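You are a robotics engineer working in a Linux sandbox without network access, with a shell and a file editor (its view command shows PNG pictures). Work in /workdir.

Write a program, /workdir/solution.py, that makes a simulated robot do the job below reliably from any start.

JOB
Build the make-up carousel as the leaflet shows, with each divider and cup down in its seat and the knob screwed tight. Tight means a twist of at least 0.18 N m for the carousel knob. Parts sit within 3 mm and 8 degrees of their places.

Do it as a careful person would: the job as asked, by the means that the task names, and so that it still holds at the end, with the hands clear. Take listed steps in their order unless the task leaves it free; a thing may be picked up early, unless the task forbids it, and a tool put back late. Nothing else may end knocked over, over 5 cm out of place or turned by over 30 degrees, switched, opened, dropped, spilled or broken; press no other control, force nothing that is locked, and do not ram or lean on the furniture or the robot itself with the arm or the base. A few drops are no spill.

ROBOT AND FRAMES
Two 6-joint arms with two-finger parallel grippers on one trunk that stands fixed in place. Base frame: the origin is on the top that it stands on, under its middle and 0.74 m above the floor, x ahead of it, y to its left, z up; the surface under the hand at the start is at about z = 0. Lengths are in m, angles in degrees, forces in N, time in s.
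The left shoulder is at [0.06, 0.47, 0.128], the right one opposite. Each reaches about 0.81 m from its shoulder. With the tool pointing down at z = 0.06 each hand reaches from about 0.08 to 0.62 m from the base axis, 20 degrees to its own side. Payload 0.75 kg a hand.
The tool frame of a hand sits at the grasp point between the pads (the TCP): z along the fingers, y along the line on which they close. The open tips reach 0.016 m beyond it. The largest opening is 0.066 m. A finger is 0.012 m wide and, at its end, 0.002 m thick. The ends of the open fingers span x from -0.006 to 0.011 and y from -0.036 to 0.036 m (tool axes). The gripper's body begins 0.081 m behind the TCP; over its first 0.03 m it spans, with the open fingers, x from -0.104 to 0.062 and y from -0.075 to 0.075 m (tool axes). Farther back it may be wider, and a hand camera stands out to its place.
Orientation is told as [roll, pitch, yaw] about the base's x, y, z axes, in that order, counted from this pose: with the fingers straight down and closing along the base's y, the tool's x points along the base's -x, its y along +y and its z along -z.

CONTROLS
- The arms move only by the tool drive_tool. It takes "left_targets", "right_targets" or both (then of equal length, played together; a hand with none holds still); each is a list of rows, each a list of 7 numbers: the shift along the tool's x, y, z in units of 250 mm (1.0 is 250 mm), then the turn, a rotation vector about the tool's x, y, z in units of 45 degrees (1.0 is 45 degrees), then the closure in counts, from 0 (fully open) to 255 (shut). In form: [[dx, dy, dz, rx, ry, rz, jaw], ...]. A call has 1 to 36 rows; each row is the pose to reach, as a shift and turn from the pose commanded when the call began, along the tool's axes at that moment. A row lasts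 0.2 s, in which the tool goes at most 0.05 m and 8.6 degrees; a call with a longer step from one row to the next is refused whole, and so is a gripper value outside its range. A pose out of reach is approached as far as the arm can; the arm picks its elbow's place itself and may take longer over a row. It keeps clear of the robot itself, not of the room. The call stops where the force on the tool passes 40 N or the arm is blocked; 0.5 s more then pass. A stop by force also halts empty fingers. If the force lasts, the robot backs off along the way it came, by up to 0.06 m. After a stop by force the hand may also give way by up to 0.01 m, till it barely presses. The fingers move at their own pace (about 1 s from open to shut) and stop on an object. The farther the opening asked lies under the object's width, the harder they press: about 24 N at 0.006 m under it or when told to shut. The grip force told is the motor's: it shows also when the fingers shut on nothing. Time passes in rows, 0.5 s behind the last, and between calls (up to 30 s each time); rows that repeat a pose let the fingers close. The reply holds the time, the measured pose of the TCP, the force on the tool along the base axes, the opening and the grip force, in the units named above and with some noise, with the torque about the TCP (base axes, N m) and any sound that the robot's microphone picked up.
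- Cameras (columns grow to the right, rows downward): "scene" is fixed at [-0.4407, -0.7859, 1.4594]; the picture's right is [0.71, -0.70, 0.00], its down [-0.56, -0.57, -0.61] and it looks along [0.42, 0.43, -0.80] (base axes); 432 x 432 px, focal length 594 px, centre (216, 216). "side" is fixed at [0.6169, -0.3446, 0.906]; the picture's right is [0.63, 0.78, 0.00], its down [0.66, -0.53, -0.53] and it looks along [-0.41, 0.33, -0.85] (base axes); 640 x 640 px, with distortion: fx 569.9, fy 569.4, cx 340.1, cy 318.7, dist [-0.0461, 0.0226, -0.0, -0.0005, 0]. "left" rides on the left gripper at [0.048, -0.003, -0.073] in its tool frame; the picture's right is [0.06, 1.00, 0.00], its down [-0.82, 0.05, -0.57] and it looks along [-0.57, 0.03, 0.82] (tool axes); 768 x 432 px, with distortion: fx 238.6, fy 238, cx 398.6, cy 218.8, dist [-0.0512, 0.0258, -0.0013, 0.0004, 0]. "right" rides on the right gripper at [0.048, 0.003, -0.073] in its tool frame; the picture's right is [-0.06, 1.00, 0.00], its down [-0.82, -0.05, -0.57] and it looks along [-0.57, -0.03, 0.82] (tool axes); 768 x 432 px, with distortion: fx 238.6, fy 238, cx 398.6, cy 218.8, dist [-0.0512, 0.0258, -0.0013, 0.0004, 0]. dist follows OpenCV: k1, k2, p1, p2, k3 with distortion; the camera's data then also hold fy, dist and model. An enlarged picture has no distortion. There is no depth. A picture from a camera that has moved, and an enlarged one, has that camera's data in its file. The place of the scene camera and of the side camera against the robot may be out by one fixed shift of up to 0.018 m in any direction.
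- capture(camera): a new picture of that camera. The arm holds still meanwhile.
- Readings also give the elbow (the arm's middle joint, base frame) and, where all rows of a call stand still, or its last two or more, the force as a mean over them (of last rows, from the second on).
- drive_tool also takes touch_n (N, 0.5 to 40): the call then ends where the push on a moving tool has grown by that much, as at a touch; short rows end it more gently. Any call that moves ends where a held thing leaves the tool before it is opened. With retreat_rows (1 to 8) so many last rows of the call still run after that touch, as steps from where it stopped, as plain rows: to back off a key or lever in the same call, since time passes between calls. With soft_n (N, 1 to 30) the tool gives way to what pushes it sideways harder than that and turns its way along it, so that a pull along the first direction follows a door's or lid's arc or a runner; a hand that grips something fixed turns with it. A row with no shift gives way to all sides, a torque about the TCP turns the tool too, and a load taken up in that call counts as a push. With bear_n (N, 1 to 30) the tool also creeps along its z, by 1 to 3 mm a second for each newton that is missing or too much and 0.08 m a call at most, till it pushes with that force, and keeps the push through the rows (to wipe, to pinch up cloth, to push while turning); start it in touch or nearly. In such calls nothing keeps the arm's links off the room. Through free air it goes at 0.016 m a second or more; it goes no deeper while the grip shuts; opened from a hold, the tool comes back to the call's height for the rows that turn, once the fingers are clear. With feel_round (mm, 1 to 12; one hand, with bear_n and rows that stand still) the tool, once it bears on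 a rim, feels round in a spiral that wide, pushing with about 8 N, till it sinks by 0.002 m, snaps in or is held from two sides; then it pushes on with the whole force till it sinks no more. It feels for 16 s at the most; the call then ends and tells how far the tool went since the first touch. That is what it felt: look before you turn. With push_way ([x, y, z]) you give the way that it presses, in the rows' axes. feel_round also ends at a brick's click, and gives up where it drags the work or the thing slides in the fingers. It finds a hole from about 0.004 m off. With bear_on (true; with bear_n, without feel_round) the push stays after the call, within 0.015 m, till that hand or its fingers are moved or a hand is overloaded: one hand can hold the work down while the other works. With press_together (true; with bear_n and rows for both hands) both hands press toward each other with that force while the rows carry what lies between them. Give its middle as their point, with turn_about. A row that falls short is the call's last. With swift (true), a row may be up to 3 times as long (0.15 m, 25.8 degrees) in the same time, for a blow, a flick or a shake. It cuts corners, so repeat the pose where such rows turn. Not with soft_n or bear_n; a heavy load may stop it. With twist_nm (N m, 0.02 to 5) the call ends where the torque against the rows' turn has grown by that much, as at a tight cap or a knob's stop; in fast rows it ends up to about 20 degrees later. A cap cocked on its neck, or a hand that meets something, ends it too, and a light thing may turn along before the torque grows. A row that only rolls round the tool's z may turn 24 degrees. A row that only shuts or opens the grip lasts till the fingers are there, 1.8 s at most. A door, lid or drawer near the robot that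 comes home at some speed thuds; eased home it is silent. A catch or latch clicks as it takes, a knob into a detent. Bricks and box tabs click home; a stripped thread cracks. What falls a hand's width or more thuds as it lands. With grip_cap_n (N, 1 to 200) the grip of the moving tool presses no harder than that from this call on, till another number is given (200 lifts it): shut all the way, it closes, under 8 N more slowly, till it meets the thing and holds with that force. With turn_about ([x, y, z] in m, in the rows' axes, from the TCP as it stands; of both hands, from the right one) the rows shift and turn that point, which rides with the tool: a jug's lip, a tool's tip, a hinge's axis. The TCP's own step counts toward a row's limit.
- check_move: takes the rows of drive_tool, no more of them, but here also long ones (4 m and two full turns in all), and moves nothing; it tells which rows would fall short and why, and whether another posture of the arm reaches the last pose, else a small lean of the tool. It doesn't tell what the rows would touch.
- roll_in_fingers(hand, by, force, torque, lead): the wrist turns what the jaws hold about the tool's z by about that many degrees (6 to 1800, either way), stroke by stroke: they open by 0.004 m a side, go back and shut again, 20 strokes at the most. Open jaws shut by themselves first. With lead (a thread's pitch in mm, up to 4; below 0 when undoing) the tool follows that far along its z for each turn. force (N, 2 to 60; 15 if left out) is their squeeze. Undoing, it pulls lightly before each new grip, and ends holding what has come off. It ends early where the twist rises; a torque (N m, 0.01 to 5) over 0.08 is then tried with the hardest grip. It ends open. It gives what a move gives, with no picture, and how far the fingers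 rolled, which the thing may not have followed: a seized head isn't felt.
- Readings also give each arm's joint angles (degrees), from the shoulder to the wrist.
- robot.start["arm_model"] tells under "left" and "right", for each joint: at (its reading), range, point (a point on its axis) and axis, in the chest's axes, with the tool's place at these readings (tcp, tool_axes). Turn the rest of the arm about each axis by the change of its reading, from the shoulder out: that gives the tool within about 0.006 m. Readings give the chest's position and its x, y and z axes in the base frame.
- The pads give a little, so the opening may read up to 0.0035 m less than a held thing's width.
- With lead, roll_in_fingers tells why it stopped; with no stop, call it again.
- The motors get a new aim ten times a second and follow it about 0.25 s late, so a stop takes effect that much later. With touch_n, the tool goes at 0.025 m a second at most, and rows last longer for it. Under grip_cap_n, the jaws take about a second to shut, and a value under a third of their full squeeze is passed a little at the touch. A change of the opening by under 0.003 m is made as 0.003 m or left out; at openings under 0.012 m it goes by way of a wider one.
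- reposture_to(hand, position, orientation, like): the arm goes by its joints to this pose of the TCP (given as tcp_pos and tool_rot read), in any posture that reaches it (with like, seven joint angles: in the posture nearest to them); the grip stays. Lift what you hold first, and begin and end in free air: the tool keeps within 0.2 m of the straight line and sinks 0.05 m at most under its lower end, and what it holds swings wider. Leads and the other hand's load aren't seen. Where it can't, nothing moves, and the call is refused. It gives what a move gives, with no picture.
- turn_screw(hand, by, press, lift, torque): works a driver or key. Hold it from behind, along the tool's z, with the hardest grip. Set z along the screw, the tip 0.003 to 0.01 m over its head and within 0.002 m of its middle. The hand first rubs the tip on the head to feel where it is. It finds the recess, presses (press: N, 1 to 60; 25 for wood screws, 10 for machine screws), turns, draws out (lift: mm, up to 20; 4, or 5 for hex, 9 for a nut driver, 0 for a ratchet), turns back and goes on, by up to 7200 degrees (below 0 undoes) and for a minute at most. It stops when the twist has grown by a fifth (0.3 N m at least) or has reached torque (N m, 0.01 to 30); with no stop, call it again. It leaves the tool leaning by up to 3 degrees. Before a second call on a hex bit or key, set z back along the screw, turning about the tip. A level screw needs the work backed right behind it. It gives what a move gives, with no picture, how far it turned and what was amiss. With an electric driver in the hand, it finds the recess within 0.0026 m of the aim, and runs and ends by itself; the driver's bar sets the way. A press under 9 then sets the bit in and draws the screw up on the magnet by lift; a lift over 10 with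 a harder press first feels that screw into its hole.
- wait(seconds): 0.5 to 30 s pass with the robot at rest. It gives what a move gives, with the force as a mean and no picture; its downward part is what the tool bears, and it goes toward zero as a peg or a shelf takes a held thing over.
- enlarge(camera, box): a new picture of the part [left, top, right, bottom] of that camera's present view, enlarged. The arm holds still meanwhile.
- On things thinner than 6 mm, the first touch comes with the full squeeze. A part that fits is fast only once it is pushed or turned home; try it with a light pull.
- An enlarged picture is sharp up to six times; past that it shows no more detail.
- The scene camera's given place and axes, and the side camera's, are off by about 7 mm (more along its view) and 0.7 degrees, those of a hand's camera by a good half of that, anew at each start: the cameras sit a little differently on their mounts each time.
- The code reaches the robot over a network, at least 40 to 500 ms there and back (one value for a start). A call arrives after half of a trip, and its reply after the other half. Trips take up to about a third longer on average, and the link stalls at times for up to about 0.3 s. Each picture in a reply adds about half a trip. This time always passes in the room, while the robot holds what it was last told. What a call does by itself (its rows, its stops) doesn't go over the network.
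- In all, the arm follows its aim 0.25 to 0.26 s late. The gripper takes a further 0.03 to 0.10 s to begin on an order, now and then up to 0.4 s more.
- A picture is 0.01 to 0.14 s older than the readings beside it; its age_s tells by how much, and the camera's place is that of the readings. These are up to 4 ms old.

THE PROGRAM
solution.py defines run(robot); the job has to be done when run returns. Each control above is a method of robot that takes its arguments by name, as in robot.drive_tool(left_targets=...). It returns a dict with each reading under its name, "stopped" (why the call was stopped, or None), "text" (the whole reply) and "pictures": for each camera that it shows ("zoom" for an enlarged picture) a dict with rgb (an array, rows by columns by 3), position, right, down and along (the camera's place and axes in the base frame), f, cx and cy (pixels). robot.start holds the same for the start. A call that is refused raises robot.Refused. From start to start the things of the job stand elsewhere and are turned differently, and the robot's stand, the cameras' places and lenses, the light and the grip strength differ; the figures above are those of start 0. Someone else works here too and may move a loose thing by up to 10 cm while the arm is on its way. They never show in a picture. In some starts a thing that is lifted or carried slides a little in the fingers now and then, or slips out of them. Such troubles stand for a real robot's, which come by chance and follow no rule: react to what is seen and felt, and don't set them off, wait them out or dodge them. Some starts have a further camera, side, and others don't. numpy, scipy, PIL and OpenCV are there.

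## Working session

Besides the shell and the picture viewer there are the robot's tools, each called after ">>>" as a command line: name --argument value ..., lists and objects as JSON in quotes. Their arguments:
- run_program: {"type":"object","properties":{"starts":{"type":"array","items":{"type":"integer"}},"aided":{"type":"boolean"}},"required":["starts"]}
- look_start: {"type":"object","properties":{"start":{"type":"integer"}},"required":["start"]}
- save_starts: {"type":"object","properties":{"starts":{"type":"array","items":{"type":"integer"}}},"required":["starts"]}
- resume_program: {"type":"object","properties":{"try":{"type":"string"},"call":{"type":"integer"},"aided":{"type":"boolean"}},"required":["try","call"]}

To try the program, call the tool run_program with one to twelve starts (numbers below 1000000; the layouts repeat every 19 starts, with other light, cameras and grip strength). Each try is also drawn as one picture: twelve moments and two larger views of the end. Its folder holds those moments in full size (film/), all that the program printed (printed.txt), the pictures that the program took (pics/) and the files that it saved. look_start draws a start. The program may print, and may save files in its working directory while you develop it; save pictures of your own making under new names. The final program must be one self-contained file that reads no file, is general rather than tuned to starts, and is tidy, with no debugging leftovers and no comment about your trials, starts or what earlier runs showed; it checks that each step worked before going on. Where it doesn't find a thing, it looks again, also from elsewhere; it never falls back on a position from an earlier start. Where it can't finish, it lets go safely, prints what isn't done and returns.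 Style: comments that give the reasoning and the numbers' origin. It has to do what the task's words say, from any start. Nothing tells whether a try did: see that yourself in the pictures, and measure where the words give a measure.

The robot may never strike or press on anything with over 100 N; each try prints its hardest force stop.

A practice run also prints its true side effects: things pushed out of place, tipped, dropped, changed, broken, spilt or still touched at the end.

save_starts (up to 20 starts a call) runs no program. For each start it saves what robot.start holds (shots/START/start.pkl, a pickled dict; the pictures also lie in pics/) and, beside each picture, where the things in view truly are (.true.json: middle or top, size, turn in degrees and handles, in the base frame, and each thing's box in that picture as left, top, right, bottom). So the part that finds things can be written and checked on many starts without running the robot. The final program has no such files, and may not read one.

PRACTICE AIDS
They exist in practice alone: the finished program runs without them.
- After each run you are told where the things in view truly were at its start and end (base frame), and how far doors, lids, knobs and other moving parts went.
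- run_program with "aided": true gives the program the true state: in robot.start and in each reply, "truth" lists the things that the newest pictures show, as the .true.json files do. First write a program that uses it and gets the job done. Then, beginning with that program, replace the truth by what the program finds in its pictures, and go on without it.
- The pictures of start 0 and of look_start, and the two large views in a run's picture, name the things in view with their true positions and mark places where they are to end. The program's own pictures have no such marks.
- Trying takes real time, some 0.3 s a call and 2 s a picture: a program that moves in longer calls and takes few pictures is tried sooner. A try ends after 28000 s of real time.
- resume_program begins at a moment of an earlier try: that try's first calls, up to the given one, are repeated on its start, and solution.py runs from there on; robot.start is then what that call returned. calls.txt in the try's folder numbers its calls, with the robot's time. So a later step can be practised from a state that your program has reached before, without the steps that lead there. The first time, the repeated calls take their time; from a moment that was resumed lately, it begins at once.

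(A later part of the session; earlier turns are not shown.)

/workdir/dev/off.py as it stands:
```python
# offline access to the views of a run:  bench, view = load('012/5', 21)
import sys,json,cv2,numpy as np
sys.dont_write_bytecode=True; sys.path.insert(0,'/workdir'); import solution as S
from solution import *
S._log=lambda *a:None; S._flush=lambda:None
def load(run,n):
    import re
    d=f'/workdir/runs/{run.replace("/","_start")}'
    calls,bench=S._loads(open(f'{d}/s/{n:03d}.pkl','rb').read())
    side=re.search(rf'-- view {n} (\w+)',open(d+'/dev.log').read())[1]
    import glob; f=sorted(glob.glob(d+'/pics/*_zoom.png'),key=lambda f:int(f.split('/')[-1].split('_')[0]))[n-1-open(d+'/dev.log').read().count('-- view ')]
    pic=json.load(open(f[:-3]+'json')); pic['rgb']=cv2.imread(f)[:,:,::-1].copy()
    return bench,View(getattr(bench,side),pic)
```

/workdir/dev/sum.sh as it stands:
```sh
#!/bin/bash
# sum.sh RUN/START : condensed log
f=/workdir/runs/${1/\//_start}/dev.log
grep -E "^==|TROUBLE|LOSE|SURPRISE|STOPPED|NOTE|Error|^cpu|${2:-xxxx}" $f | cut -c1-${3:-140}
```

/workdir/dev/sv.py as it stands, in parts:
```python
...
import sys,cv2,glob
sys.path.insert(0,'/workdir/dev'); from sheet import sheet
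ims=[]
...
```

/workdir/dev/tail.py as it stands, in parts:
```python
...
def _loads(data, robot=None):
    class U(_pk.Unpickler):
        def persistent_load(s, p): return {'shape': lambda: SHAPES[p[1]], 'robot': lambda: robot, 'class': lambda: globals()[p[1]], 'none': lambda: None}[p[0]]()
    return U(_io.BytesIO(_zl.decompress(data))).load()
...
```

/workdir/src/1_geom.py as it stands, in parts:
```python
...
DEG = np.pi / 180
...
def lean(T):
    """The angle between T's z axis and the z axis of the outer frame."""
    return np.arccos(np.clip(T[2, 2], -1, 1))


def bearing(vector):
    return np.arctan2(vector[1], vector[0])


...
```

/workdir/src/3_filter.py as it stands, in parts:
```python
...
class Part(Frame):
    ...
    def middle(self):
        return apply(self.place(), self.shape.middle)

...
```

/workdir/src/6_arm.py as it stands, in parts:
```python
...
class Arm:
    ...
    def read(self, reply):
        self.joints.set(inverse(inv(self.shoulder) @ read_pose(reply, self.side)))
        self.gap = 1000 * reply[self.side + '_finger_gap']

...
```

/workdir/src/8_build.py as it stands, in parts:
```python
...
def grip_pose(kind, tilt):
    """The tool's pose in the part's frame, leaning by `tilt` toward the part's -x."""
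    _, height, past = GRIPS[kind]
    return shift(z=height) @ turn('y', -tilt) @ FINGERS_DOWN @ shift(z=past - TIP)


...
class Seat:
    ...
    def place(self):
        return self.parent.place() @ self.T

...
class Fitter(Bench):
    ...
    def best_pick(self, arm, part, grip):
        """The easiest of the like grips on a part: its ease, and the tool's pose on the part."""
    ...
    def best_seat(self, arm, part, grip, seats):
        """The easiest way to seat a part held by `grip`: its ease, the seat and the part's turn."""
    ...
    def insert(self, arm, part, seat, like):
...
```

>>> run_program --starts '[30,31,32,33,34,35,36,37,38,39,45,48]' --aided true

```text
start 30: the program ran to its end; ended at 770 s after 455 calls; force stops 0; side effects: mc fin3 is still touched; picture: runs/028_start30/film.png
truly, at the start (base frame, m): carousel foot middle [0.226, 0.046, 0.026], turned 89.0 degrees; glide ring middle [0.16, 0.171, 0.011], turned -61.0 degrees; turntable tray middle [0.361, 0.243, 0.079], turned -90.0 degrees; carousel divider middle [0.191, 0.377, 0.035], turned 1.0 degrees; carousel divider middle [0.192, 0.327, 0.035], turned 1.0 degrees; carousel divider middle [0.193, 0.277, 0.035], turned 1.0 degrees; carousel divider middle [0.194, 0.227, 0.035], turned 1.0 degrees; carousel sleeve middle [0.293, -0.067, 0.023], turned -102.0 degrees; cup tray middle [0.353, -0.246, 0.016], turned -87.0 degrees; brush cup middle [0.145, -0.093, 0.029], turned -142.0 degrees; brush cup middle [0.171, -0.168, 0.029], turned -87.0 degrees; brush cup middle [0.174, -0.236, 0.029], turned -87.0 degrees; brush cup middle [0.123, -0.339, 0.026], turned 24.0 degrees; carousel sleeve middle [0.242, -0.213, 0.023], turned 97.0 degrees; ring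 dish middle [0.4, 0.049, 0.008], turned 6.0 degrees; carousel knob middle [0.365, -0.07, 0.022], turned 50.0 degrees
truly, at the end (base frame, m): carousel foot middle [0.226, 0.045, 0.026], turned 89.0 degrees; glide ring middle [0.225, 0.045, 0.021], turned -35.0 degrees; turntable tray middle [0.225, 0.044, 0.098], turned 96.0 degrees; carousel divider middle [0.191, 0.378, 0.035], turned 1.0 degrees; carousel divider middle [0.272, 0.049, 0.057], turned -174.0 degrees; carousel divider middle [0.22, 0.091, 0.068], turned -85.0 degrees; carousel divider middle [0.194, 0.228, 0.035], turned 1.0 degrees; carousel sleeve middle [0.293, -0.067, 0.023], turned -102.0 degrees; cup tray middle [0.353, -0.246, 0.016], turned -87.0 degrees; brush cup middle [0.145, -0.093, 0.029], turned -142.0 degrees; brush cup middle [0.171, -0.168, 0.029], turned -87.0 degrees; brush cup middle [0.174, -0.236, 0.029], turned -87.0 degrees; brush cup middle [0.123, -0.34, 0.026], turned 24.0 degrees; carousel sleeve middle [0.225, 0.045, 0.072], turned 6.0 degrees; ring dish middle [0.4, 0.049, 0.008], turned 6.0 degrees; carousel knob middle [0.365, -0.07, 0.022], turned 50.0 degrees

start 31: the program ran to its end; ended at 1128 s after 596 calls; force stops 0; side effects: mc fin1 is still touched; picture: runs/028_start31/film.png
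truly, at the start (base frame, m): carousel foot middle [0.335, 0.076, 0.026], turned -74.0 degrees; glide ring middle [0.199, 0.18, 0.01], turned 95.0 degrees; turntable tray middle [0.397, 0.319, 0.079], turned -88.0 degrees; carousel divider middle [0.239, 0.425, 0.035], turned 2.0 degrees; carousel divider middle [0.24, 0.375, 0.035], turned 2.0 degrees; carousel divider middle [0.242, 0.325, 0.035], turned 2.0 degrees; carousel divider middle [0.243, 0.275, 0.035], turned 2.0 degrees; carousel sleeve middle [0.317, -0.087, 0.023], turned -111.0 degrees; cup tray middle [0.408, -0.207, 0.016], turned -90.0 degrees; brush cup middle [0.2, -0.007, 0.026], turned -178.0 degrees; brush cup middle [0.23, -0.132, 0.029], turned -179.0 degrees; brush cup middle [0.252, -0.186, 0.029], turned 28.0 degrees; brush cup middle [0.1, -0.295, 0.023], turned 44.0 degrees; carousel sleeve middle [0.302, -0.125, 0.023], turned -90.0 degrees; ring dish middle [0.458, -0.077, 0.014], turned -126.0 degrees; carousel knob middle [0.459, 0.046, 0.016], turned -56.0 degrees
truly, at the end (base frame, m): carousel foot middle [0.334, 0.078, 0.026], turned -74.0 degrees; glide ring middle [0.334, 0.078, 0.021], turned 161.0 degrees; turntable tray middle [0.333, 0.078, 0.098], turned -1.0 degrees; carousel divider middle [0.334, 0.128, 0.067], turned -92.0 degrees; carousel divider middle [0.332, 0.031, 0.057], turned 90.0 degrees; carousel divider middle [0.382, 0.078, 0.057], turned 180.0 degrees; carousel divider middle [0.243, 0.275, 0.035], turned 2.0 degrees; carousel sleeve middle [0.333, 0.079, 0.072], turned 89.0 degrees; cup tray middle [0.408, -0.207, 0.016], turned -90.0 degrees; brush cup middle [0.2, -0.007, 0.026], turned -178.0 degrees; brush cup middle [0.23, -0.132, 0.029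], turned -179.0 degrees; brush cup middle [0.252, -0.186, 0.029], turned 28.0 degrees; brush cup middle [0.1, -0.295, 0.023], turned 44.0 degrees; carousel sleeve middle [0.302, -0.125, 0.023], turned -90.0 degrees; ring dish middle [0.458, -0.077, 0.014], turned -126.0 degrees; carousel knob middle [0.459, 0.046, 0.016], turned -56.0 degrees

start 32: the program ran to its end; ended at 1361 s after 961 calls; force stops 0; side effects: none; picture: runs/028_start32/film.png
truly, at the start (base frame, m): carousel foot middle [0.376, -0.027, 0.026], turned 0.0 degrees; glide ring middle [0.194, 0.094, 0.011], turned -13.0 degrees; turntable tray middle [0.397, 0.215, 0.079], turned -90.0 degrees; carousel divider middle [0.242, 0.325, 0.035], turned 0.0 degrees; carousel divider middle [0.242, 0.275, 0.035], turned 0.0 degrees; carousel divider middle [0.242, 0.225, 0.035], turned 0.0 degrees; carousel divider middle [0.242, 0.175, 0.035], turned 0.0 degrees; carousel sleeve middle [0.276, -0.149, 0.023], turned 54.0 degrees; cup tray middle [0.408, -0.307, 0.016], turned -90.0 degrees; brush cup middle [0.185, -0.108, 0.026], turned 177.0 degrees; brush cup middle [0.23, -0.221, 0.029], turned -90.0 degrees; brush cup middle [0.262, -0.298, 0.029], turned 86.0 degrees; brush cup middle [0.146, -0.303, 0.023], turned -45.0 degrees; carousel sleeve middle [0.294, -0.201, 0.023], turned -171.0 degrees; ring dish middle [0.438, -0.14, 0.014], turned -1.0 degrees; carousel knob middle [0.362, -0.135, 0.022], turned 147.0 degrees
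truly, at the end (base frame, m): carousel foot middle [0.375, -0.028, 0.026], turned 0.0 degrees; glide ring middle [0.375, -0.028, 0.021], turned -60.0 degrees; turntable tray middle [0.375, -0.027, 0.098], turned -86.0 degrees; carousel divider middle [0.328, -0.033, 0.057], turned 4.0 degrees; carousel divider middle [0.378, -0.075, 0.057], turned 94.0 degrees; carousel divider middle [0.423, -0.025, 0.057], turned -176.0 degrees; carousel divider middle [0.372, 0.02, 0.057], turned -86.0 degrees; carousel sleeve middle [0.375, -0.028, 0.072], turned -176.0 degrees; cup tray middle [0.375, -0.027, 0.099], turned 4.0 degrees; brush cup middle [0.338, 0.005, 0.115], turned -158.0 degrees; brush cup middle [0.408, 0.01, 0.115], turned -100.0 degrees; brush cup middle [0.342, -0.065, 0.115], turned 91.0 degrees; brush cup middle [0.053, -0.306, 0.023], turned -44.0 degrees; carousel sleeve middle [0.376, -0.028, 0.126], turned -86.0 degrees; ring dish middle [0.438, -0.14, 0.014], turned -1.0 degrees; carousel knob middle [0.362, -0.135, 0.022], turned 147.0 degrees

start 33: the program ran to its end; ended at 1426 s after 938 calls; force stops 0; side effects: none; picture: runs/028_start33/film.png
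truly, at the start (base frame, m): carousel foot middle [0.307, -0.032, 0.026], turned -89.0 degrees; glide ring middle [0.364, 0.295, 0.011], turned -37.0 degrees; turntable tray middle [0.383, 0.16, 0.079], turned 177.0 degrees; carousel divider middle [0.242, 0.325, 0.035], turned 0.0 degrees; carousel divider middle [0.242, 0.275, 0.035], turned 0.0 degrees; carousel divider middle [0.242, 0.225, 0.035], turned 0.0 degrees; carousel divider middle [0.242, 0.175, 0.035], turned 0.0 degrees; carousel sleeve middle [0.302, -0.155, 0.023], turned -90.0 degrees; cup tray middle [0.408, -0.307, 0.016], turned -90.0 degrees; brush cup middle [0.23, -0.153, 0.029], turned -90.0 degrees; brush cup middle [0.23, -0.221, 0.029], turned -90.0 degrees; brush cup middle [0.219, -0.276, 0.029], turned 103.0 degrees; brush cup middle [0.149, -0.347, 0.023], turned -114.0 degrees; carousel sleeve middle [0.27, -0.273, 0.023], turned -32.0 degrees; ring dish middle [0.452, 0.01, 0.008], turned 10.0 degrees; carousel knob middle [0.476, -0.079, 0.016], turned 134.0 degrees
truly, at the end (base frame, m): carousel foot middle [0.306, -0.032, 0.026], turned -89.0 degrees; glide ring middle [0.306, -0.031, 0.021], turned -47.0 degrees; turntable tray middle [0.305, -0.031, 0.098], turned -177.0 degrees; carousel divider middle [0.258, -0.034, 0.057], turned 2.0 degrees; carousel divider middle [0.307, -0.079, 0.057], turned 92.0 degrees; carousel divider middle [0.353, -0.029, 0.057], turned -178.0 degrees; carousel divider middle [0.304, 0.016, 0.057], turned -87.0 degrees; carousel sleeve middle [0.306, -0.031, 0.072], turned 3.0 degrees; cup tray middle [0.305, -0.031, 0.099], turned 2.0 degrees; brush cup middle [0.271, -0.067, 0.115], turned -102.0 degrees; brush cup middle [0.341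, -0.065, 0.115], turned -72.0 degrees; brush cup middle [0.339, 0.005, 0.115], turned 101.0 degrees; brush cup middle [0.149, -0.347, 0.023], turned -114.0 degrees; carousel sleeve middle [0.305, -0.031, 0.126], turned -87.0 degrees; ring dish middle [0.452, 0.01, 0.008], turned 10.0 degrees; carousel knob middle [0.476, -0.079, 0.016], turned 134.0 degrees

start 34: the program ran to its end; ended at 1390 s after 962 calls; force stops 0; side effects: none; picture: runs/028_start34/film.png
truly, at the start (base frame, m): carousel foot middle [0.32, 0.068, 0.026], turned -90.0 degrees; glide ring middle [0.224, 0.187, 0.011], turned 0.0 degrees; turntable tray middle [0.406, 0.28, 0.079], turned -85.0 degrees; carousel divider middle [0.237, 0.421, 0.035], turned 1.0 degrees; carousel divider middle [0.238, 0.371, 0.035], turned 1.0 degrees; carousel divider middle [0.238, 0.321, 0.035], turned 1.0 degrees; carousel divider middle [0.239, 0.271, 0.035], turned 1.0 degrees; carousel sleeve middle [0.275, -0.043, 0.023], turned 66.0 degrees; cup tray middle [0.408, -0.207, 0.016], turned -90.0 degrees; brush cup middle [0.194, -0.063, 0.029], turned 93.0 degrees; brush cup middle [0.23, -0.121, 0.029], turned -90.0 degrees; brush cup middle [0.253, -0.184, 0.029], turned -111.0 degrees; brush cup middle [0.2, -0.188, 0.029], turned -66.0 degrees; carousel sleeve middle [0.305, -0.104, 0.023], turned -154.0 degrees; ring dish middle [0.448, -0.021, 0.014], turned 71.0 degrees; carousel knob middle [0.422, 0.123, 0.016], turned -12.0 degrees
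truly, at the end (base frame, m): carousel foot middle [0.32, 0.067, 0.026], turned -90.0 degrees; glide ring middle [0.321, 0.067, 0.021], turned 14.0 degrees; turntable tray middle [0.32, 0.068, 0.098], turned -87.0 degrees; carousel divider middle [0.317, 0.116, 0.057], turned -87.0 degrees; carousel divider middle [0.271, 0.065, 0.057], turned 3.0 degrees; carousel divider middle [0.323, 0.018, 0.057], turned 93.0 degrees; carousel divider middle [0.368, 0.071, 0.057], turned -177.0 degrees; carousel sleeve middle [0.32, 0.068, 0.126], turned 94.0 degrees; cup tray middle [0.32, 0.068, 0.099], turned 4.0 degrees; brush cup middle [0.357, 0.035, 0.115], turned 111.0 degrees; brush cup middle [0.282, 0.101, 0.115], turned -70.0 degrees; brush cup middle [0.353, 0.105, 0.115], turned -128.0 degrees; brush cup middle [0.287, 0.03, 0.115], turned -60.0 degrees; carousel sleeve middle [0.32, 0.068, 0.072], turned -87.0 degrees; ring dish middle [0.448, -0.021, 0.014], turned 71.0 degrees; carousel knob middle [0.422, 0.123, 0.016], turned -12.0 degrees

start 35: the program ran to its end; ended at 1401 s after 975 calls; force stops 0; side effects: none; picture: runs/028_start35/film.png
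truly, at the start (base frame, m): carousel foot middle [0.294, -0.012, 0.026], turned -88.0 degrees; glide ring middle [0.198, 0.108, 0.011], turned -85.0 degrees; turntable tray middle [0.393, 0.213, 0.079], turned -91.0 degrees; carousel divider middle [0.239, 0.324, 0.035], turned -1.0 degrees; carousel divider middle [0.239, 0.274, 0.035], turned -1.0 degrees; carousel divider middle [0.238, 0.224, 0.035], turned -1.0 degrees; carousel divider middle [0.238, 0.174, 0.035], turned -1.0 degrees; carousel sleeve middle [0.334, -0.141, 0.023], turned -118.0 degrees; cup tray middle [0.408, -0.307, 0.016], turned -90.0 degrees; brush cup middle [0.181, -0.149, 0.027], turned -79.0 degrees; brush cup middle [0.281, -0.202, 0.029], turned 13.0 degrees; brush cup middle [0.23, -0.289, 0.029], turned -90.0 degrees; brush cup middle [0.181, -0.37, 0.027], turned 97.0 degrees; carousel sleeve middle [0.283, -0.309, 0.023], turned -65.0 degrees; ring dish middle [0.459, -0.182, 0.014], turned -37.0 degrees; carousel knob middle [0.423, -0.06, 0.016], turned -142.0 degrees
truly, at the end (base frame, m): carousel foot middle [0.293, -0.014, 0.026], turned -88.0 degrees; glide ring middle [0.294, -0.013, 0.021], turned -114.0 degrees; turntable tray middle [0.293, -0.014, 0.098], turned -85.0 degrees; carousel divider middle [0.246, -0.018, 0.057], turned 5.0 degrees; carousel divider middle [0.297, -0.061, 0.057], turned 94.0 degrees; carousel divider middle [0.341, -0.01, 0.057], turned -176.0 degrees; carousel divider middle [0.289, 0.033, 0.057], turned -86.0 degrees; carousel sleeve middle [0.293, -0.014, 0.072], turned 4.0 degrees; cup tray middle [0.293, -0.014, 0.099], turned 4.0 degrees; brush cup middle [0.331, -0.046, 0.115], turned -164.0 degrees; brush cup middle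 [0.261, -0.052, 0.115], turned 29.0 degrees; brush cup middle [0.325, 0.024, 0.115], turned -70.0 degrees; brush cup middle [0.181, -0.37, 0.027], turned 97.0 degrees; carousel sleeve middle [0.293, -0.014, 0.126], turned 5.0 degrees; ring dish middle [0.459, -0.182, 0.014], turned -37.0 degrees; carousel knob middle [0.423, -0.06, 0.016], turned -142.0 degrees

start 36: the program ran to its end; ended at 1995 s after 1253 calls; force stops 0; side effects: none; picture: runs/028_start36/film.png
truly, at the start (base frame, m): carousel foot middle [0.277, 0.035, 0.026], turned -92.0 degrees; glide ring middle [0.226, 0.186, 0.011], turned -95.0 degrees; turntable tray middle [0.359, 0.238, 0.079], turned 174.0 degrees; carousel divider middle [0.192, 0.375, 0.035], turned 0.0 degrees; carousel divider middle [0.192, 0.325, 0.035], turned 0.0 degrees; carousel divider middle [0.192, 0.275, 0.035], turned 0.0 degrees; carousel divider middle [0.192, 0.225, 0.035], turned 0.0 degrees; carousel sleeve middle [0.243, -0.328, 0.023], turned -30.0 degrees; cup tray middle [0.358, -0.257, 0.016], turned -90.0 degrees; brush cup middle [0.166, -0.08, 0.029], turned 160.0 degrees; brush cup middle [0.18, -0.171, 0.029], turned -90.0 degrees; brush cup middle [0.198, -0.256, 0.029], turned -74.0 degrees; brush cup middle [0.154, -0.338, 0.029], turned 106.0 degrees; carousel sleeve middle [0.3, -0.153, 0.023], turned -18.0 degrees; ring dish middle [0.392, 0.08, 0.008], turned 93.0 degrees; carousel knob middle [0.36, -0.124, 0.022], turned 89.0 degrees
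truly, at the end (base frame, m): carousel foot middle [0.277, 0.035, 0.026], turned -92.0 degrees; glide ring middle [0.277, 0.035, 0.021], turned -127.0 degrees; turntable tray middle [0.277, 0.036, 0.098], turned -178.0 degrees; carousel divider middle [0.273, 0.083, 0.057], turned -88.0 degrees; carousel divider middle [0.324, 0.04, 0.057], turned -178.0 degrees; carousel divider middle [0.229, 0.037, 0.057], turned 2.0 degrees; carousel divider middle [0.281, -0.012, 0.057], turned 92.0 degrees; carousel sleeve middle [0.277, 0.036, 0.072], turned 90.0 degrees; cup tray middle [0.277, 0.036, 0.099], turned -2.0 degrees; brush cup middle [0.313, 0.07, 0.115], turned 140.0 degrees; brush cup middle [0.311, 0.0, 0.115], turned -64.0 degrees; brush cup middle [0.241, 0.002, 0.115], turned -63.0 degrees; brush cup middle [0.243, 0.072, 0.115], turned -106.0 degrees; carousel sleeve middle [0.277, 0.036, 0.126], turned -1.0 degrees; ring dish middle [0.277, 0.036, 0.151], turned 91.0 degrees; carousel knob middle [0.277, 0.036, 0.174], turned 82.0 degrees

start 37: the program ran to its end; ended at 1908 s after 1216 calls; force stops 0; side effects: none; picture: runs/028_start37/film.png
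truly, at the start (base frame, m): carousel foot middle [0.274, 0.032, 0.026], turned -90.0 degrees; glide ring middle [0.161, 0.165, 0.011], turned -147.0 degrees; turntable tray middle [0.345, 0.234, 0.079], turned 82.0 degrees; carousel divider middle [0.185, 0.375, 0.035], turned 3.0 degrees; carousel divider middle [0.187, 0.325, 0.035], turned 3.0 degrees; carousel divider middle [0.19, 0.275, 0.035], turned 3.0 degrees; carousel divider middle [0.193, 0.226, 0.035], turned 3.0 degrees; carousel sleeve middle [0.239, -0.081, 0.023], turned -81.0 degrees; cup tray middle [0.358, -0.257, 0.016], turned -90.0 degrees; brush cup middle [0.163, -0.08, 0.029], turned 25.0 degrees; brush cup middle [0.18, -0.171, 0.029], turned -90.0 degrees; brush cup middle [0.192, -0.245, 0.029], turned 171.0 degrees; brush cup middle [0.128, -0.328, 0.026], turned -63.0 degrees; carousel sleeve middle [0.24, -0.254, 0.023], turned 80.0 degrees; ring dish middle [0.352, -0.093, 0.014], turned 169.0 degrees; carousel knob middle [0.414, 0.068, 0.016], turned -119.0 degrees
truly, at the end (base frame, m): carousel foot middle [0.275, 0.033, 0.026], turned -90.0 degrees; glide ring middle [0.276, 0.033, 0.021], turned 155.0 degrees; turntable tray middle [0.275, 0.034, 0.098], turned 84.0 degrees; carousel divider middle [0.283, 0.081, 0.057], turned -96.0 degrees; carousel divider middle [0.228, 0.039, 0.057], turned -6.0 degrees; carousel divider middle [0.27, -0.014, 0.057], turned 84.0 degrees; carousel divider middle [0.322, 0.028, 0.057], turned 174.0 degrees; carousel sleeve middle [0.275, 0.034, 0.072], turned -6.0 degrees; cup tray middle [0.275, 0.034, 0.099], turned -6.0 degrees; brush cup middle [0.236, 0.003, 0.115], turned 20.0 degrees; brush cup middle [0.306, -0.005,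 0.115], turned -82.0 degrees; brush cup middle [0.314, 0.065, 0.115], turned 160.0 degrees; brush cup middle [0.244, 0.072, 0.115], turned -130.0 degrees; carousel sleeve middle [0.275, 0.034, 0.126], turned 173.0 degrees; ring dish middle [0.275, 0.034, 0.151], turned 173.0 degrees; carousel knob middle [0.275, 0.034, 0.174], turned -46.0 degrees

start 38: the program ran to its end; ended at 582 s after 359 calls; force stops 0; side effects: mc fin2 is still touched; picture: runs/028_start38/film.png
truly, at the start (base frame, m): carousel foot middle [0.33, 0.024, 0.026], turned -95.0 degrees; glide ring middle [0.259, 0.141, 0.011], turned -18.0 degrees; turntable tray middle [0.391, 0.271, 0.079], turned -87.0 degrees; carousel divider middle [0.231, 0.374, 0.035], turned 3.0 degrees; carousel divider middle [0.233, 0.324, 0.035], turned 3.0 degrees; carousel divider middle [0.235, 0.274, 0.035], turned 3.0 degrees; carousel divider middle [0.237, 0.224, 0.035], turned 3.0 degrees; carousel sleeve middle [0.275, -0.087, 0.023], turned -70.0 degrees; cup tray middle [0.408, -0.257, 0.016], turned -90.0 degrees; brush cup middle [0.181, -0.156, 0.027], turned 139.0 degrees; brush cup middle [0.258, -0.153, 0.029], turned -70.0 degrees; brush cup middle [0.221, -0.249, 0.029], turned 170.0 degrees; brush cup middle [0.225, -0.376, 0.023], turned 96.0 degrees; carousel sleeve middle [0.422, -0.15, 0.023], turned 131.0 degrees; ring dish middle [0.471, -0.063, 0.013], turned -179.0 degrees; carousel knob middle [0.482, 0.049, 0.016], turned 162.0 degrees
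truly, at the end (base frame, m): carousel foot middle [0.33, 0.024, 0.026], turned -95.0 degrees; glide ring middle [0.331, 0.023, 0.021], turned -18.0 degrees; turntable tray middle [0.33, 0.023, 0.098], turned 162.0 degrees; carousel divider middle [0.231, 0.374, 0.035], turned 3.0 degrees; carousel divider middle [0.345, 0.068, 0.066], turned -107.0 degrees; carousel divider middle [0.235, 0.274, 0.035], turned 3.0 degrees; carousel divider middle [0.237, 0.224, 0.035], turned 3.0 degrees; carousel sleeve middle [0.331, 0.023, 0.072], turned -108.0 degrees; cup tray middle [0.408, -0.257, 0.016], turned -90.0 degrees; brush cup middle [0.181, -0.156, 0.027], turned 139.0 degrees; brush cup middle [0.258, -0.153, 0.029], turned -70.0 degrees; brush cup middle [0.221, -0.249, 0.029], turned 170.0 degrees; brush cup middle [0.225, -0.376, 0.023], turned 96.0 degrees; carousel sleeve middle [0.422, -0.15, 0.023], turned 131.0 degrees; ring dish middle [0.471, -0.063, 0.013], turned -179.0 degrees; carousel knob middle [0.482, 0.049, 0.016], turned 162.0 degrees

start 39: the program ran to its end; ended at 2150 s after 1259 calls; force stops 0; side effects: none; picture: runs/028_start39/film.png
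truly, at the start (base frame, m): carousel foot middle [0.255, 0.072, 0.026], turned -95.0 degrees; glide ring middle [0.262, 0.192, 0.011], turned -170.0 degrees; turntable tray middle [0.395, 0.351, 0.079], turned -81.0 degrees; carousel divider middle [0.228, 0.421, 0.035], turned 3.0 degrees; carousel divider middle [0.23, 0.371, 0.035], turned 3.0 degrees; carousel divider middle [0.232, 0.321, 0.035], turned 3.0 degrees; carousel divider middle [0.235, 0.272, 0.035], turned 3.0 degrees; carousel sleeve middle [0.321, -0.039, 0.023], turned -14.0 degrees; cup tray middle [0.408, -0.207, 0.016], turned -90.0 degrees; brush cup middle [0.252, -0.053, 0.029], turned 28.0 degrees; brush cup middle [0.23, -0.121, 0.029], turned -90.0 degrees; brush cup middle [0.276, -0.184, 0.029], turned 177.0 degrees; brush cup middle [0.2, -0.289, 0.029], turned -4.0 degrees; carousel sleeve middle [0.224, -0.178, 0.023], turned -111.0 degrees; ring dish middle [0.388, -0.002, 0.012], turned 102.0 degrees; carousel knob middle [0.427, -0.094, 0.022], turned 33.0 degrees
truly, at the end (base frame, m): carousel foot middle [0.256, 0.072, 0.026], turned -95.0 degrees; glide ring middle [0.257, 0.072, 0.021], turned 153.0 degrees; turntable tray middle [0.256, 0.072, 0.098], turned -81.0 degrees; carousel divider middle [0.246, 0.119, 0.057], turned -81.0 degrees; carousel divider middle [0.264, 0.024, 0.057], turned 100.0 degrees; carousel divider middle [0.209, 0.065, 0.057], turned 9.0 degrees; carousel divider middle [0.303, 0.079, 0.057], turned -171.0 degrees; carousel sleeve middle [0.256, 0.072, 0.072], turned 98.0 degrees; cup tray middle [0.256, 0.072, 0.099], turned 9.0 degrees; brush cup middle [0.226, 0.031, 0.115], turned 38.0 degrees; brush cup middle [0.216, 0.101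, 0.115], turned -80.0 degrees; brush cup middle [0.296, 0.042, 0.115], turned -130.0 degrees; brush cup middle [0.285, 0.112, 0.115], turned 20.0 degrees; carousel sleeve middle [0.256, 0.072, 0.126], turned -81.0 degrees; ring dish middle [0.256, 0.072, 0.151], turned 98.0 degrees; carousel knob middle [0.256, 0.072, 0.174], turned -104.0 degrees

start 45: the program ran to its end; ended at 1066 s after 680 calls; force stops 0; side effects: none; picture: runs/028_start45/film.png
truly, at the start (base frame, m): carousel foot middle [0.324, -0.019, 0.026], turned -87.0 degrees; glide ring middle [0.242, 0.115, 0.011], turned -90.0 degrees; turntable tray middle [0.385, 0.161, 0.079], turned 93.0 degrees; carousel divider middle [0.242, 0.325, 0.035], turned 0.0 degrees; carousel divider middle [0.242, 0.275, 0.035], turned 0.0 degrees; carousel divider middle [0.242, 0.225, 0.035], turned 0.0 degrees; carousel divider middle [0.242, 0.175, 0.035], turned 0.0 degrees; carousel sleeve middle [0.274, -0.122, 0.023], turned 147.0 degrees; cup tray middle [0.408, -0.307, 0.016], turned -90.0 degrees; brush cup middle [0.208, -0.145, 0.029], turned -80.0 degrees; brush cup middle [0.297, -0.309, 0.029], turned -14.0 degrees; brush cup middle [0.23, -0.289, 0.029], turned -90.0 degrees; brush cup middle [0.143, -0.307, 0.023], turned -71.0 degrees; carousel sleeve middle [0.302, -0.225, 0.023], turned -90.0 degrees; ring dish middle [0.452, -0.165, 0.014], turned -90.0 degrees; carousel knob middle [0.477, -0.011, 0.016], turned 156.0 degrees
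truly, at the end (base frame, m): carousel foot middle [0.324, -0.02, 0.026], turned -87.0 degrees; glide ring middle [0.325, -0.02, 0.021], turned -136.0 degrees; turntable tray middle [0.325, -0.02, 0.098], turned 172.0 degrees; carousel divider middle [0.278, -0.013, 0.057], turned -8.0 degrees; carousel divider middle [0.318, -0.067, 0.057], turned 82.0 degrees; carousel divider middle [0.372, -0.027, 0.057], turned 172.0 degrees; carousel divider middle [0.332, 0.027, 0.057], turned -98.0 degrees; carousel sleeve middle [0.274, -0.122, 0.023], turned 147.0 degrees; cup tray middle [0.325, -0.02, 0.099], turned -8.0 degrees; brush cup middle [0.208, -0.145, 0.029], turned -80.0 degrees; brush cup middle [0.297, -0.309, 0.029], turned -14.0 degrees; brush cup middle [0.23, -0.289, 0.029], turned -90.0 degrees; brush cup middle [0.143, -0.307, 0.023], turned -71.0 degrees; carousel sleeve middle [0.325, -0.02, 0.072], turned 82.0 degrees; ring dish middle [0.452, -0.165, 0.014], turned -90.0 degrees; carousel knob middle [0.477, -0.011, 0.016], turned 156.0 degrees

start 48: the program ran to its end; ended at 1400 s after 952 calls; force stops 0; side effects: none; picture: runs/028_start48/film.png
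truly, at the start (base frame, m): carousel foot middle [0.323, -0.013, 0.026], turned -90.0 degrees; glide ring middle [0.35, 0.3, 0.011], turned -29.0 degrees; turntable tray middle [0.397, 0.168, 0.079], turned 97.0 degrees; carousel divider middle [0.222, 0.322, 0.035], turned 2.0 degrees; carousel divider middle [0.224, 0.272, 0.035], turned 2.0 degrees; carousel divider middle [0.226, 0.222, 0.035], turned 2.0 degrees; carousel divider middle [0.228, 0.173, 0.035], turned 2.0 degrees; carousel sleeve middle [0.201, -0.198, 0.023], turned -162.0 degrees; cup tray middle [0.408, -0.307, 0.016], turned -90.0 degrees; brush cup middle [0.248, -0.147, 0.029], turned -94.0 degrees; brush cup middle [0.291, -0.31, 0.029], turned 10.0 degrees; brush cup middle [0.23, -0.289, 0.029], turned -90.0 degrees; brush cup middle [0.154, -0.333, 0.023], turned -16.0 degrees; carousel sleeve middle [0.305, -0.248, 0.023], turned 56.0 degrees; ring dish middle [0.396, -0.141, 0.014], turned 6.0 degrees; carousel knob middle [0.454, 0.002, 0.016], turned 162.0 degrees
truly, at the end (base frame, m): carousel foot middle [0.324, -0.015, 0.026], turned -90.0 degrees; glide ring middle [0.323, -0.015, 0.021], turned -82.0 degrees; turntable tray middle [0.324, -0.016, 0.098], turned 176.0 degrees; carousel divider middle [0.277, -0.012, 0.057], turned -4.0 degrees; carousel divider middle [0.326, 0.032, 0.057], turned -94.0 degrees; carousel divider middle [0.371, -0.019, 0.057], turned 176.0 degrees; carousel divider middle [0.32, -0.063, 0.057], turned 86.0 degrees; carousel sleeve middle [0.324, -0.016, 0.072], turned -95.0 degrees; cup tray middle [0.324, -0.016, 0.099], turned -5.0 degrees; brush cup middle [0.356, -0.054, 0.115], turned -69.0 degrees; brush cup middle [0.362,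 0.016, 0.115], turned 35.0 degrees; brush cup middle [0.286, -0.048, 0.115], turned -84.0 degrees; brush cup middle [0.293, 0.022, 0.115], turned 131.0 degrees; carousel sleeve middle [0.324, -0.016, 0.126], turned 85.0 degrees; ring dish middle [0.396, -0.141, 0.014], turned 6.0 degrees; carousel knob middle [0.454, 0.002, 0.016], turned 162.0 degrees
```

```bash
cd /workdir; for s in 30 31 32 33 34 35 45 48 38; do echo "#### $s"; dev/sum.sh 028/$s | grep -v -E "^== (mount|insert|spin|fetch)" | uniq -c | cut -c1-150 | tail -14; done
```

```text
#### 30
      1    SURPRISE sleeve
      1    SURPRISE divider
      1    LOSE turntable [358. 247.  79.]
      1 !! TROUBLE the turntable has been moved
      1 !! TROUBLE the divider does not go in
      1     raise RuntimeError('holding')
      1 RuntimeError: holding
      1 cpu 54
#### 31
      1    LOSE cup [185.  -3.   9.]
      3    SURPRISE turntable
      1 !! TROUBLE the divider does not go in
      1     raise RuntimeError('holding')
      1 RuntimeError: holding
      1 cpu 65
#### 32
      4    SURPRISE cup tray
      1    LOSE cup [ 155. -310.   22.]
      1 !! TROUBLE the cup has been moved
      1    NOTE 928 {'right hand out of reach, approached as far as the arm can': "row 1 (row 1: the arm would meet the robot's body; short by 0.003
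      1 !! TROUBLE the right arm stopped: None
      1    NOTE 939 {'right hand out of reach, approached as far as the arm can': "row 1 (row 1: the arm would meet the robot's body; short by 0.004
      1 !! TROUBLE the right arm stopped: None
      1    NOTE 950 {'right hand out of reach, approached as far as the arm can': "row 1 (row 1: the arm would meet the robot's body; short by 0.003
      1 !! TROUBLE the right arm stopped: None
      1    NOTE 961 {'right hand out of reach, approached as far as the arm can': "row 1 (row 1: the arm would meet the robot's body; short by 0.004
      1 !! TROUBLE the right arm stopped: None
      1 cpu 99
#### 33
      1    SURPRISE turntable
      2    SURPRISE divider
      1    NOTE 894 {'right hand out of reach, approached as far as the arm can': "row 1 (row 1: the arm would meet the robot's body; short by 0.004
      1 !! TROUBLE the right arm stopped: None
      1    NOTE 905 {'right hand out of reach, approached as far as the arm can': "row 1 (row 1: the arm would meet the robot's body; short by 0.003
      1 !! TROUBLE the right arm stopped: None
      1    NOTE 916 {'right hand out of reach, approached as far as the arm can': "row 1 (row 1: the arm would meet the robot's body; short by 0.004
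      1 !! TROUBLE the right arm stopped: None
      1    NOTE 927 {'right hand out of reach, approached as far as the arm can': "row 1 (row 1: the arm would meet the robot's body; short by 0.004
      1 !! TROUBLE the right arm stopped: None
      1    NOTE 938 {'right hand out of reach, approached as far as the arm can': "row 1 (row 1: the arm would meet the robot's body; short by 0.003
      1 !! TROUBLE the right arm stopped: None
      1 cpu 95
#### 34
      1    SURPRISE knob
      1    SURPRISE turntable
      2    SURPRISE divider
      1    LOSE divider [231. 322.  34.]
      1 !! TROUBLE the divider has been moved
      1    SURPRISE divider
      5 !! TROUBLE no way to seat a dish
      1 cpu 116
#### 35
      1    SURPRISE turntable
      1    SURPRISE cup tray
      1    NOTE 918 {'right hand out of reach, approached as far as the arm can': "row 1 (row 1: the arm would meet the robot's body; short by 0.003
      1 !! TROUBLE the right arm stopped: None
      1    NOTE 933 {'right hand out of reach, approached as far as the arm can': "row 1 (row 1: the arm would meet the robot's body; short by 0.005
      1 !! TROUBLE the right arm stopped: None
      1    NOTE 947 {'right hand out of reach, approached as far as the arm can': "row 1 (row 1: the arm would meet the robot's body; short by 0.003
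      1 !! TROUBLE the right arm stopped: None
      1    NOTE 961 {'right hand out of reach, approached as far as the arm can': "row 1 (row 1: the arm would meet the robot's body; short by 0.004
      1 !! TROUBLE the right arm stopped: None
      1    NOTE 975 {'right hand out of reach, approached as far as the arm can': "row 1 (row 1: the arm would meet the robot's body; short by 0.004
      1 !! TROUBLE the right arm stopped: None
      1 cpu 109
#### 45
      1    LOSE sleeve [ 308. -235.   12.]
      1    SURPRISE sleeve
      1    SURPRISE turntable
      5 !! TROUBLE no way to seat a sleeve
      1 cpu 77
#### 48
      2    SURPRISE cup tray
      5 !! TROUBLE no way to seat a dish
      1 cpu 118
#### 38
      1 !! TROUBLE the divider does not go in
      1     raise RuntimeError('holding')
      1 RuntimeError: holding
      1 cpu 44
```

```bash
cd /workdir; for s in 36 37 39; do echo "#### $s"; dev/sum.sh 028/$s | grep -v -E "^== (mount|insert|spin|fetch)|NOTE" | uniq -c | cut -c1-130 | tail -22; done
```

```text
#### 36
      1    LOSE sleeve [ 296. -152.   23.]
      1 !! TROUBLE the sleeve has been moved
      4    SURPRISE cup tray
      1    SURPRISE cup
      1    SURPRISE cup tray
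      1 == fasten call 1111
      2    SURPRISE divider
      1 == stroke 1165 False 0.1 q [-64.  38.  48.   3.  95. 146.] [ 0.19  0.1  -0.51]
      1 == stroke 1178 False 0.1 q [-64.  39.  46.   2.  95. 147.] [ 0.19  0.09 -1.08]
      1 == stroke 1191 False 0.1 q [-64.  39.  47.   2.  95. 147.] [ 0.19  0.09 -1.74]
      1 == stroke 1201 False 0.1 q [-64.  39.  48.   2.  95. 147.] [ 0.17  0.15 -2.57]
      1 == stroke 1212 False 0.1 q [-64.  38.  48.   2.  94. 147.] [ 0.18  0.24 -3.55]
      1 == stroke 1220 False 0.1 q [-64.  38.  48.   2.  94. 147.] [ 0.25  0.19 -4.36]
      1 == stroke 1230 False 0.1 q [-64.  38.  48.   2.  94. 146.] [ 0.3   0.19 -5.17]
      1    STOPPED 1236 stopped in row 25 (left hand): the torque grew by the amount asked; the commanded pose is now the measured
      1 == stroke 1237 True 0.1 q [-64.  38.  48.   2.  94. -49.] [ 0.31  0.22 -6.  ]
      1    STOPPED 1244 stopped in row 24 (left hand): the torque grew by the amount asked; the commanded pose is now the measured
      1 == stroke 1245 True 0.24 q [-64.  39.  48.   2.  94.  21.] [ 0.31  0.26 -6.29]
      1 == built call 1253
      1 cpu 141
#### 37
      1    SURPRISE ring
      1 !! TROUBLE something is in the way of the grip on the ring
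      1 == fasten call 1064
      1 == stroke 1116 False 0.1 q [-64.  38.  47.   1.  94. 147.] [ 0.28 -0.31 -0.48]
      1 == stroke 1126 False 0.1 q [-64.  38.  47.   0.  94. 147.] [ 0.17 -0.25 -0.48]
      1 == stroke 1139 False 0.1 q [-64.  38.  47.   1.  94. 147.] [ 0.05 -0.21 -1.15]
      1 == stroke 1147 False 0.1 q [-64.  38.  48.   1.  94. 147.] [-0.12 -0.17 -1.84]
      1 == stroke 1157 False 0.1 q [-64.  38.  48.   1.  94. 146.] [-0.16 -0.08 -2.73]
      1 == stroke 1167 False 0.1 q [-64.  38.  49.   0.  93. 147.] [-0.17 -0.04 -3.55]
      1 == stroke 1175 False 0.1 q [-64.  37.  48.   0.  93. 146.] [-0.14 -0.02 -4.34]
      1 == stroke 1188 False 0.1 q [-64.  38.  48.   1.  94. 147.] [-0.18  0.02 -5.23]
      1    STOPPED 1196 stopped in row 21 (left hand): the torque grew by the amount asked; the commanded pose is now the measured
      1 == stroke 1197 True 0.1 q [-64.  38.  49.   1.  93. -64.] [-0.19 -0.04 -6.03]
      1    STOPPED 1207 stopped in row 19 (left hand): the torque grew by the amount asked; the commanded pose is now the measured
      1 == stroke 1208 True 0.24 q [-64.  38.  49.   1.  93.  16.] [-0.13 -0.   -6.26]
      1 == built call 1216
      1 cpu 122
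#### 39
      1    SURPRISE divider
      2    SURPRISE cup tray
      1 == fasten call 1113
      1 == stroke 1168 False 0.1 q [-64.  27.  65.  -2.  85. 147.] [ 0.38  0.28 -0.49]
      1 == stroke 1176 False 0.1 q [-65.  26.  65.  -2.  85. 147.] [ 0.31  0.29 -0.7 ]
      1 == stroke 1189 False 0.1 q [-64.  27.  64.  -2.  85. 147.] [ 0.31  0.28 -1.5 ]
      1 == stroke 1202 False 0.1 q [-64.  27.  65.  -2.  85. 147.] [ 0.3   0.27 -2.32]
      1 == stroke 1210 False 0.1 q [-65.  26.  65.  -1.  85. 147.] [ 0.25  0.23 -3.03]
      1 == stroke 1221 False 0.1 q [-64.  27.  65.  -2.  85. 147.] [ 0.26  0.27 -3.86]
      1 == stroke 1230 False 0.1 q [-64.  27.  65.  -2.  85. 147.] [ 0.25  0.32 -4.83]
      1    STOPPED 1242 stopped in row 20 (left hand): the torque grew by the amount asked; the commanded pose is now the measured
      1 == stroke 1243 True 0.1 q [-64.  27.  66.  -2.  84.  87.] [ 0.26  0.37 -5.66]
      1    STOPPED 1250 stopped in row 13 (left hand): the torque grew by the amount asked; the commanded pose is now the measured
      1 == stroke 1251 True 0.24 q [-64.  27.  66.  -2.  84.  11.] [ 0.31  0.5  -6.34]
      1 == built call 1259
      1 cpu 137
```

```bash
cd /workdir; for s in 32 33 35; do grep -B7 -m1 "out of reach" runs/028_start$s/dev.log | cut -c1-330; grep "== fetch" runs/028_start$s/dev.log | tail -1; tail -1 runs/028_start$s/arm.txt | cut -c1-400; done; python3 - <<'EOF'
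import pickle,glob
s=pickle.load(open('/workdir/shots/0/start.pkl','rb')); m=s['arm_model']; print(m['right']); print([k for k in s])
EOF
```

```text
   match cup 0.80 n=168 d [ 0.77  0.64  0.47 -0.06 -0.67  0.01] sd [0.64 0.63 0.96 0.38 0.39 0.38]
   move 923 right n=1 at [  45.6 -313.2   79.9] err [ 0.38 -0.82 -0.31] F [-1.5, -0.7, 3.4] gap 44.1 
   move 924 right n=1 at [  48.  -312.    73.8] err [0.12 0.31 0.63] F [-1.1, -0.8, 3.6] gap 44.1 
   move 925 right n=1 at [  51.6 -312.7   66.2] err [ 0.97 -0.46  0.15] F [-1.4, 0.3, 3.1] gap 44.1 
-- view 216 right f=775 call 926 cpu 97
   match cup 0.86 n=166 d [ 0.15  0.36 -0.09 -0.12 -0.32  0.  ] sd [0.5  0.46 0.59 0.35 0.35 0.38]
   move 927 right n=1 at [  52.2 -312.1   64.9] err [0.7  0.14 1.43] F [-1.4, 0.1, 3.6] gap 44.1 
   NOTE 928 {'right hand out of reach, approached as far as the arm can': "row 1 (row 1: the arm would meet the robot's body; short by 0.003 m and 0.0 degrees)"}
    _log('== fetch', part.kind, arm.side, part.middle().round(), f'tilt {180 - lean(hold) / DEG:.0f} q', (arm.solve(T) / DEG).round()); return o(self, arm, part, hold, *a)
(961, 'right', 1361.0, None, [115.341, -11.316, 137.175, -16.335, 67.27, 133.882], [[114.679, -11.387, 137.588, -16.587, 66.369, 133.317], [114.271, -11.092, 138.124, -16.785, 65.35, 133.206]], [115.271, -11.387, 137.324, -16.288, 67.251, 133.817], [-1.4, 0.4, 3.4], [-0.24, -0.06, -0.1])
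   move 888 right n=1 at [ 149.4 -346.8   67. ] err [ 0.55 -0.6   0.43] F [0.6, 0.2, 3.5] gap 43.9 
-- view 209 right f=779 call 889 cpu 92
   match cup 0.85 n=167 d [-0.22  0.53 -0.66 -0.05  0.22 -0.  ] sd [0.5  0.47 0.6  0.35 0.35 0.4 ]
   move 890 right n=1 at [ 148.4 -345.2   63.7] err [ 0.51  0.86 -0.29] F [0.5, -0.3, 3.6] gap 43.9 
   move 891 right n=1 at [ 147.5 -345.5   61.5] err [0.46 0.34 0.11] F [0.6, -0.4, 4.5] gap 43.9 
   move 892 right n=1 at [ 145.2 -345.3   58.6] err [-0.91  0.25 -0.19] F [1.2, 0.7, 3.6] gap 43.9 
   move 893 right n=1 at [ 145.  -345.3   58.3] err [-0.2  -0.    2.14] F [1.9, -0.1, 3.2] gap 43.9 
   NOTE 894 {'right hand out of reach, approached as far as the arm can': "row 1 (row 1: the arm would meet the robot's body; short by 0.004 m and 0.0 degrees)"}
    _log('== fetch', part.kind, arm.side, part.middle().round(), f'tilt {180 - lean(hold) / DEG:.0f} q', (arm.solve(T) / DEG).round()); return o(self, arm, part, hold, *a)
(938, 'right', 1426.0, None, [31.36, -13.717, 139.204, 17.407, 63.035, -130.641], [[31.111, -13.871, 139.455, 17.336, 63.071, -131.226], [31.378, -13.54, 139.95, 17.445, 62.178, -131.249]], [31.338, -13.714, 139.296, 17.418, 62.95, -130.692], [0.4, 0.5, 3.1], [-0.09, 0.15, 0.06])
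   move 912 right n=1 at [ 175.5 -368.8   71.4] err [0.29 0.68 0.19] F [-0.8, 0.6, 3.4] gap 44.1 
-- view 211 right f=733 call 913 cpu 106
   match cup 0.81 n=167 d [ 0.12  0.16 -0.03  0.06 -0.07  0.  ] sd [0.51 0.46 0.61 0.35 0.35 0.39]
   move 914 right n=1 at [ 175.7 -368.6   68. ] err [ 0.45  0.77 -0.47] F [-0.4, 1.8, 3.8] gap 44.1 
   move 915 right n=1 at [ 175.  -369.2   65.5] err [-0.21  0.17 -0.23] F [-0.3, 0.0, 2.9] gap 44.1 
   move 916 right n=1 at [ 175.5 -369.    62.4] err [ 0.35  0.36 -0.59] F [-0.3, 0.1, 4.0] gap 44.1 
   move 917 right n=1 at [ 175.2 -369.1   61.5] err [0.08 0.26 1.26] F [-0.5, 0.1, 4.0] gap 44.1 
   NOTE 918 {'right hand out of reach, approached as far as the arm can': "row 1 (row 1: the arm would meet the robot's body; short by 0.003 m and 0.0 degrees)"}
    _log('== fetch', part.kind, arm.side, part.middle().round(), f'tilt {180 - lean(hold) / DEG:.0f} q', (arm.solve(T) / DEG).round()); return o(self, arm, part, hold, *a)
(975, 'right', 1400.8, None, [39.968, -19.166, 140.811, -0.83, 58.334, -136.494], [[39.67, -19.207, 141.111, -0.574, 57.965, -137.099], [39.604, -18.661, 141.543, -0.513, 57.078, -137.294]], [39.964, -19.171, 140.859, -0.831, 58.291, -136.498], [-0.1, -0.2, 3.1], [-0.07, 0.14, -0.06])
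{'at': [51.95, 15.98, 0.0, 71.66, -0.02, 93.34, 51.56], 'range': [[-175.0, 175.0], [-104.0, 70.0], [0.0, 0.0], [2.0, 178.0], [-175.0, 175.0], [-105.0, 126.0], [-175.0, 175.0]], 'point': [[0.06, -0.47, -0.048], [0.06, -0.47, 0.0], [0.06, -0.47, 0.0], [0.1462, -0.3599, 0.2721], [0.2693, -0.2025, 0.2803], [0.3309, -0.1238, 0.2845], [0.3299, -0.1253, 0.1797]], 'axis': [[0.0, 0.0, 1.0], [-0.7875, 0.6163, 0.0], [0.0, 0.0, 0.0], [-0.7875, 0.6163, 0.0], [0.6158, 0.7868, 0.0413], [-0.7875, 0.6163, -0.0004], [-0.0101, -0.0136, -0.9999]], 'slides': [False, False, False, False, False, False, False], 'tcp': [0.329, -0.1266, 0.0847], 'tool_axes': [[-0.9999, -0.006, 0.0094], [-0.0061, 0.9999, -0.0135], [-0.0093, -0.0136, -0.9999]]}
['stopped', 'text', 'time', 'left_tcp_pos', 'left_tool_rot', 'left_force', 'left_moment', 'left_finger_gap', 'left_gripper_force', 'left_joint angles', 'left_elbow', 'right_tcp_pos', 'right_tool_rot', 'right_force', 'right_moment', 'right_finger_gap', 'right_gripper_force', 'right_joint angles', 'right_elbow', 'chest position', 'chest axes', 'pictures', 'arm_model']
```

```bash
cd /workdir; cat > /tmp/t.py <<'EOF'
import sys,glob; sys.path.insert(0,'/workdir/dev')
from off import *
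for run,kind in ('028/34','dish'),('028/48','dish'),('028/45','sleeve'):
    d=f'/workdir/runs/{run.replace("/","_start")}'
    f=sorted(glob.glob(d+'/s/m*.pkl'),key=lambda f:int(f.split('/m')[-1][:-4]))[-1]
    calls,job=S._loads(open(f,'rb').read())
    seats=[s for k,s in job.steps if k==kind and s[0].part is None][0]
    part=[p for p in job.kit[kind] if p.seat is None][0]
    print(run,part.middle().round(),lean(part.place())/DEG,seats[0].place()[:3,3].round(),bearing(seats[0].place()[:,0])/DEG)
    for arm in job.scene.arms:
        print(arm.side,[(t,round(float(job.best_pick(arm,part,grip_pose(kind,t*DEG))[0]),1),round(float(job.best_seat(arm,part,grip_pose(kind,t*DEG),seats)[0]),1)) for t in range(-20,61,10)])
EOF
python3 /tmp/t.py
```

```text
028/34 [445. -19.  13.] 0.060120799451381456 [316.  68. 143.] 3.942090890885518
left [(-20, -1.0, 1.3), (-10, -1.0, 1.5), (0, -1.0, 1.7), (10, -1.0, 1.5), (20, -1.0, 1.4), (30, -1.0, 1.4), (40, -1.0, 1.3), (50, -1.0, 1.2), (60, -1.0, 1.1)]
right [(-20, 0.9, -1.0), (-10, 0.7, -1.0), (0, -1.0, -1.0), (10, 1.2, -1.0), (20, 1.1, -1.0), (30, -1.0, 1.4), (40, -1.0, 1.3), (50, -1.0, 1.2), (60, -1.0, 1.2)]
028/48 [ 400. -148.    8.] 177.94648423233613 [329. -22. 143.] 85.18570666486127
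left [(-20, -1.0, 1.2), (-10, -1.0, 0.5), (0, -1.0, -1.0), (10, -1.0, 0.7), (20, -1.0, 1.4), (30, -1.0, 1.4), (40, -1.0, 1.3), (50, -1.0, 1.2), (60, -1.0, 1.2)]
right [(-20, -1.0, 1.3), (-10, -1.0, 1.4), (0, -1.0, 0.8), (10, -1.0, 1.5), (20, -1.0, 1.4), (30, -1.0, 1.4), (40, -1.0, 1.3), (50, -1.0, 1.2), (60, -1.0, 1.2)]
028/45 [ 276. -127.   27.] 59.34819952745646 [328. -23. 109.] 81.74662471383542
left [(-20, -1.1, 1.7), (-10, -1.1, -1.0), (0, -1.1, -1.0), (10, -1.1, -1.0), (20, -1.1, 1.9), (30, -1.1, 1.8), (40, -1.1, 1.8), (50, -1.1, 1.7), (60, -1.1, 1.6)]
right [(-20, -1.1, 1.8), (-10, -1.1, 1.4), (0, -1.1, -1.0), (10, -1.1, 1.9), (20, -1.1, 1.9), (30, -1.1, 1.9), (40, -1.1, 1.8), (50, -1.1, 1.7), (60, -1.1, 1.6)]
```

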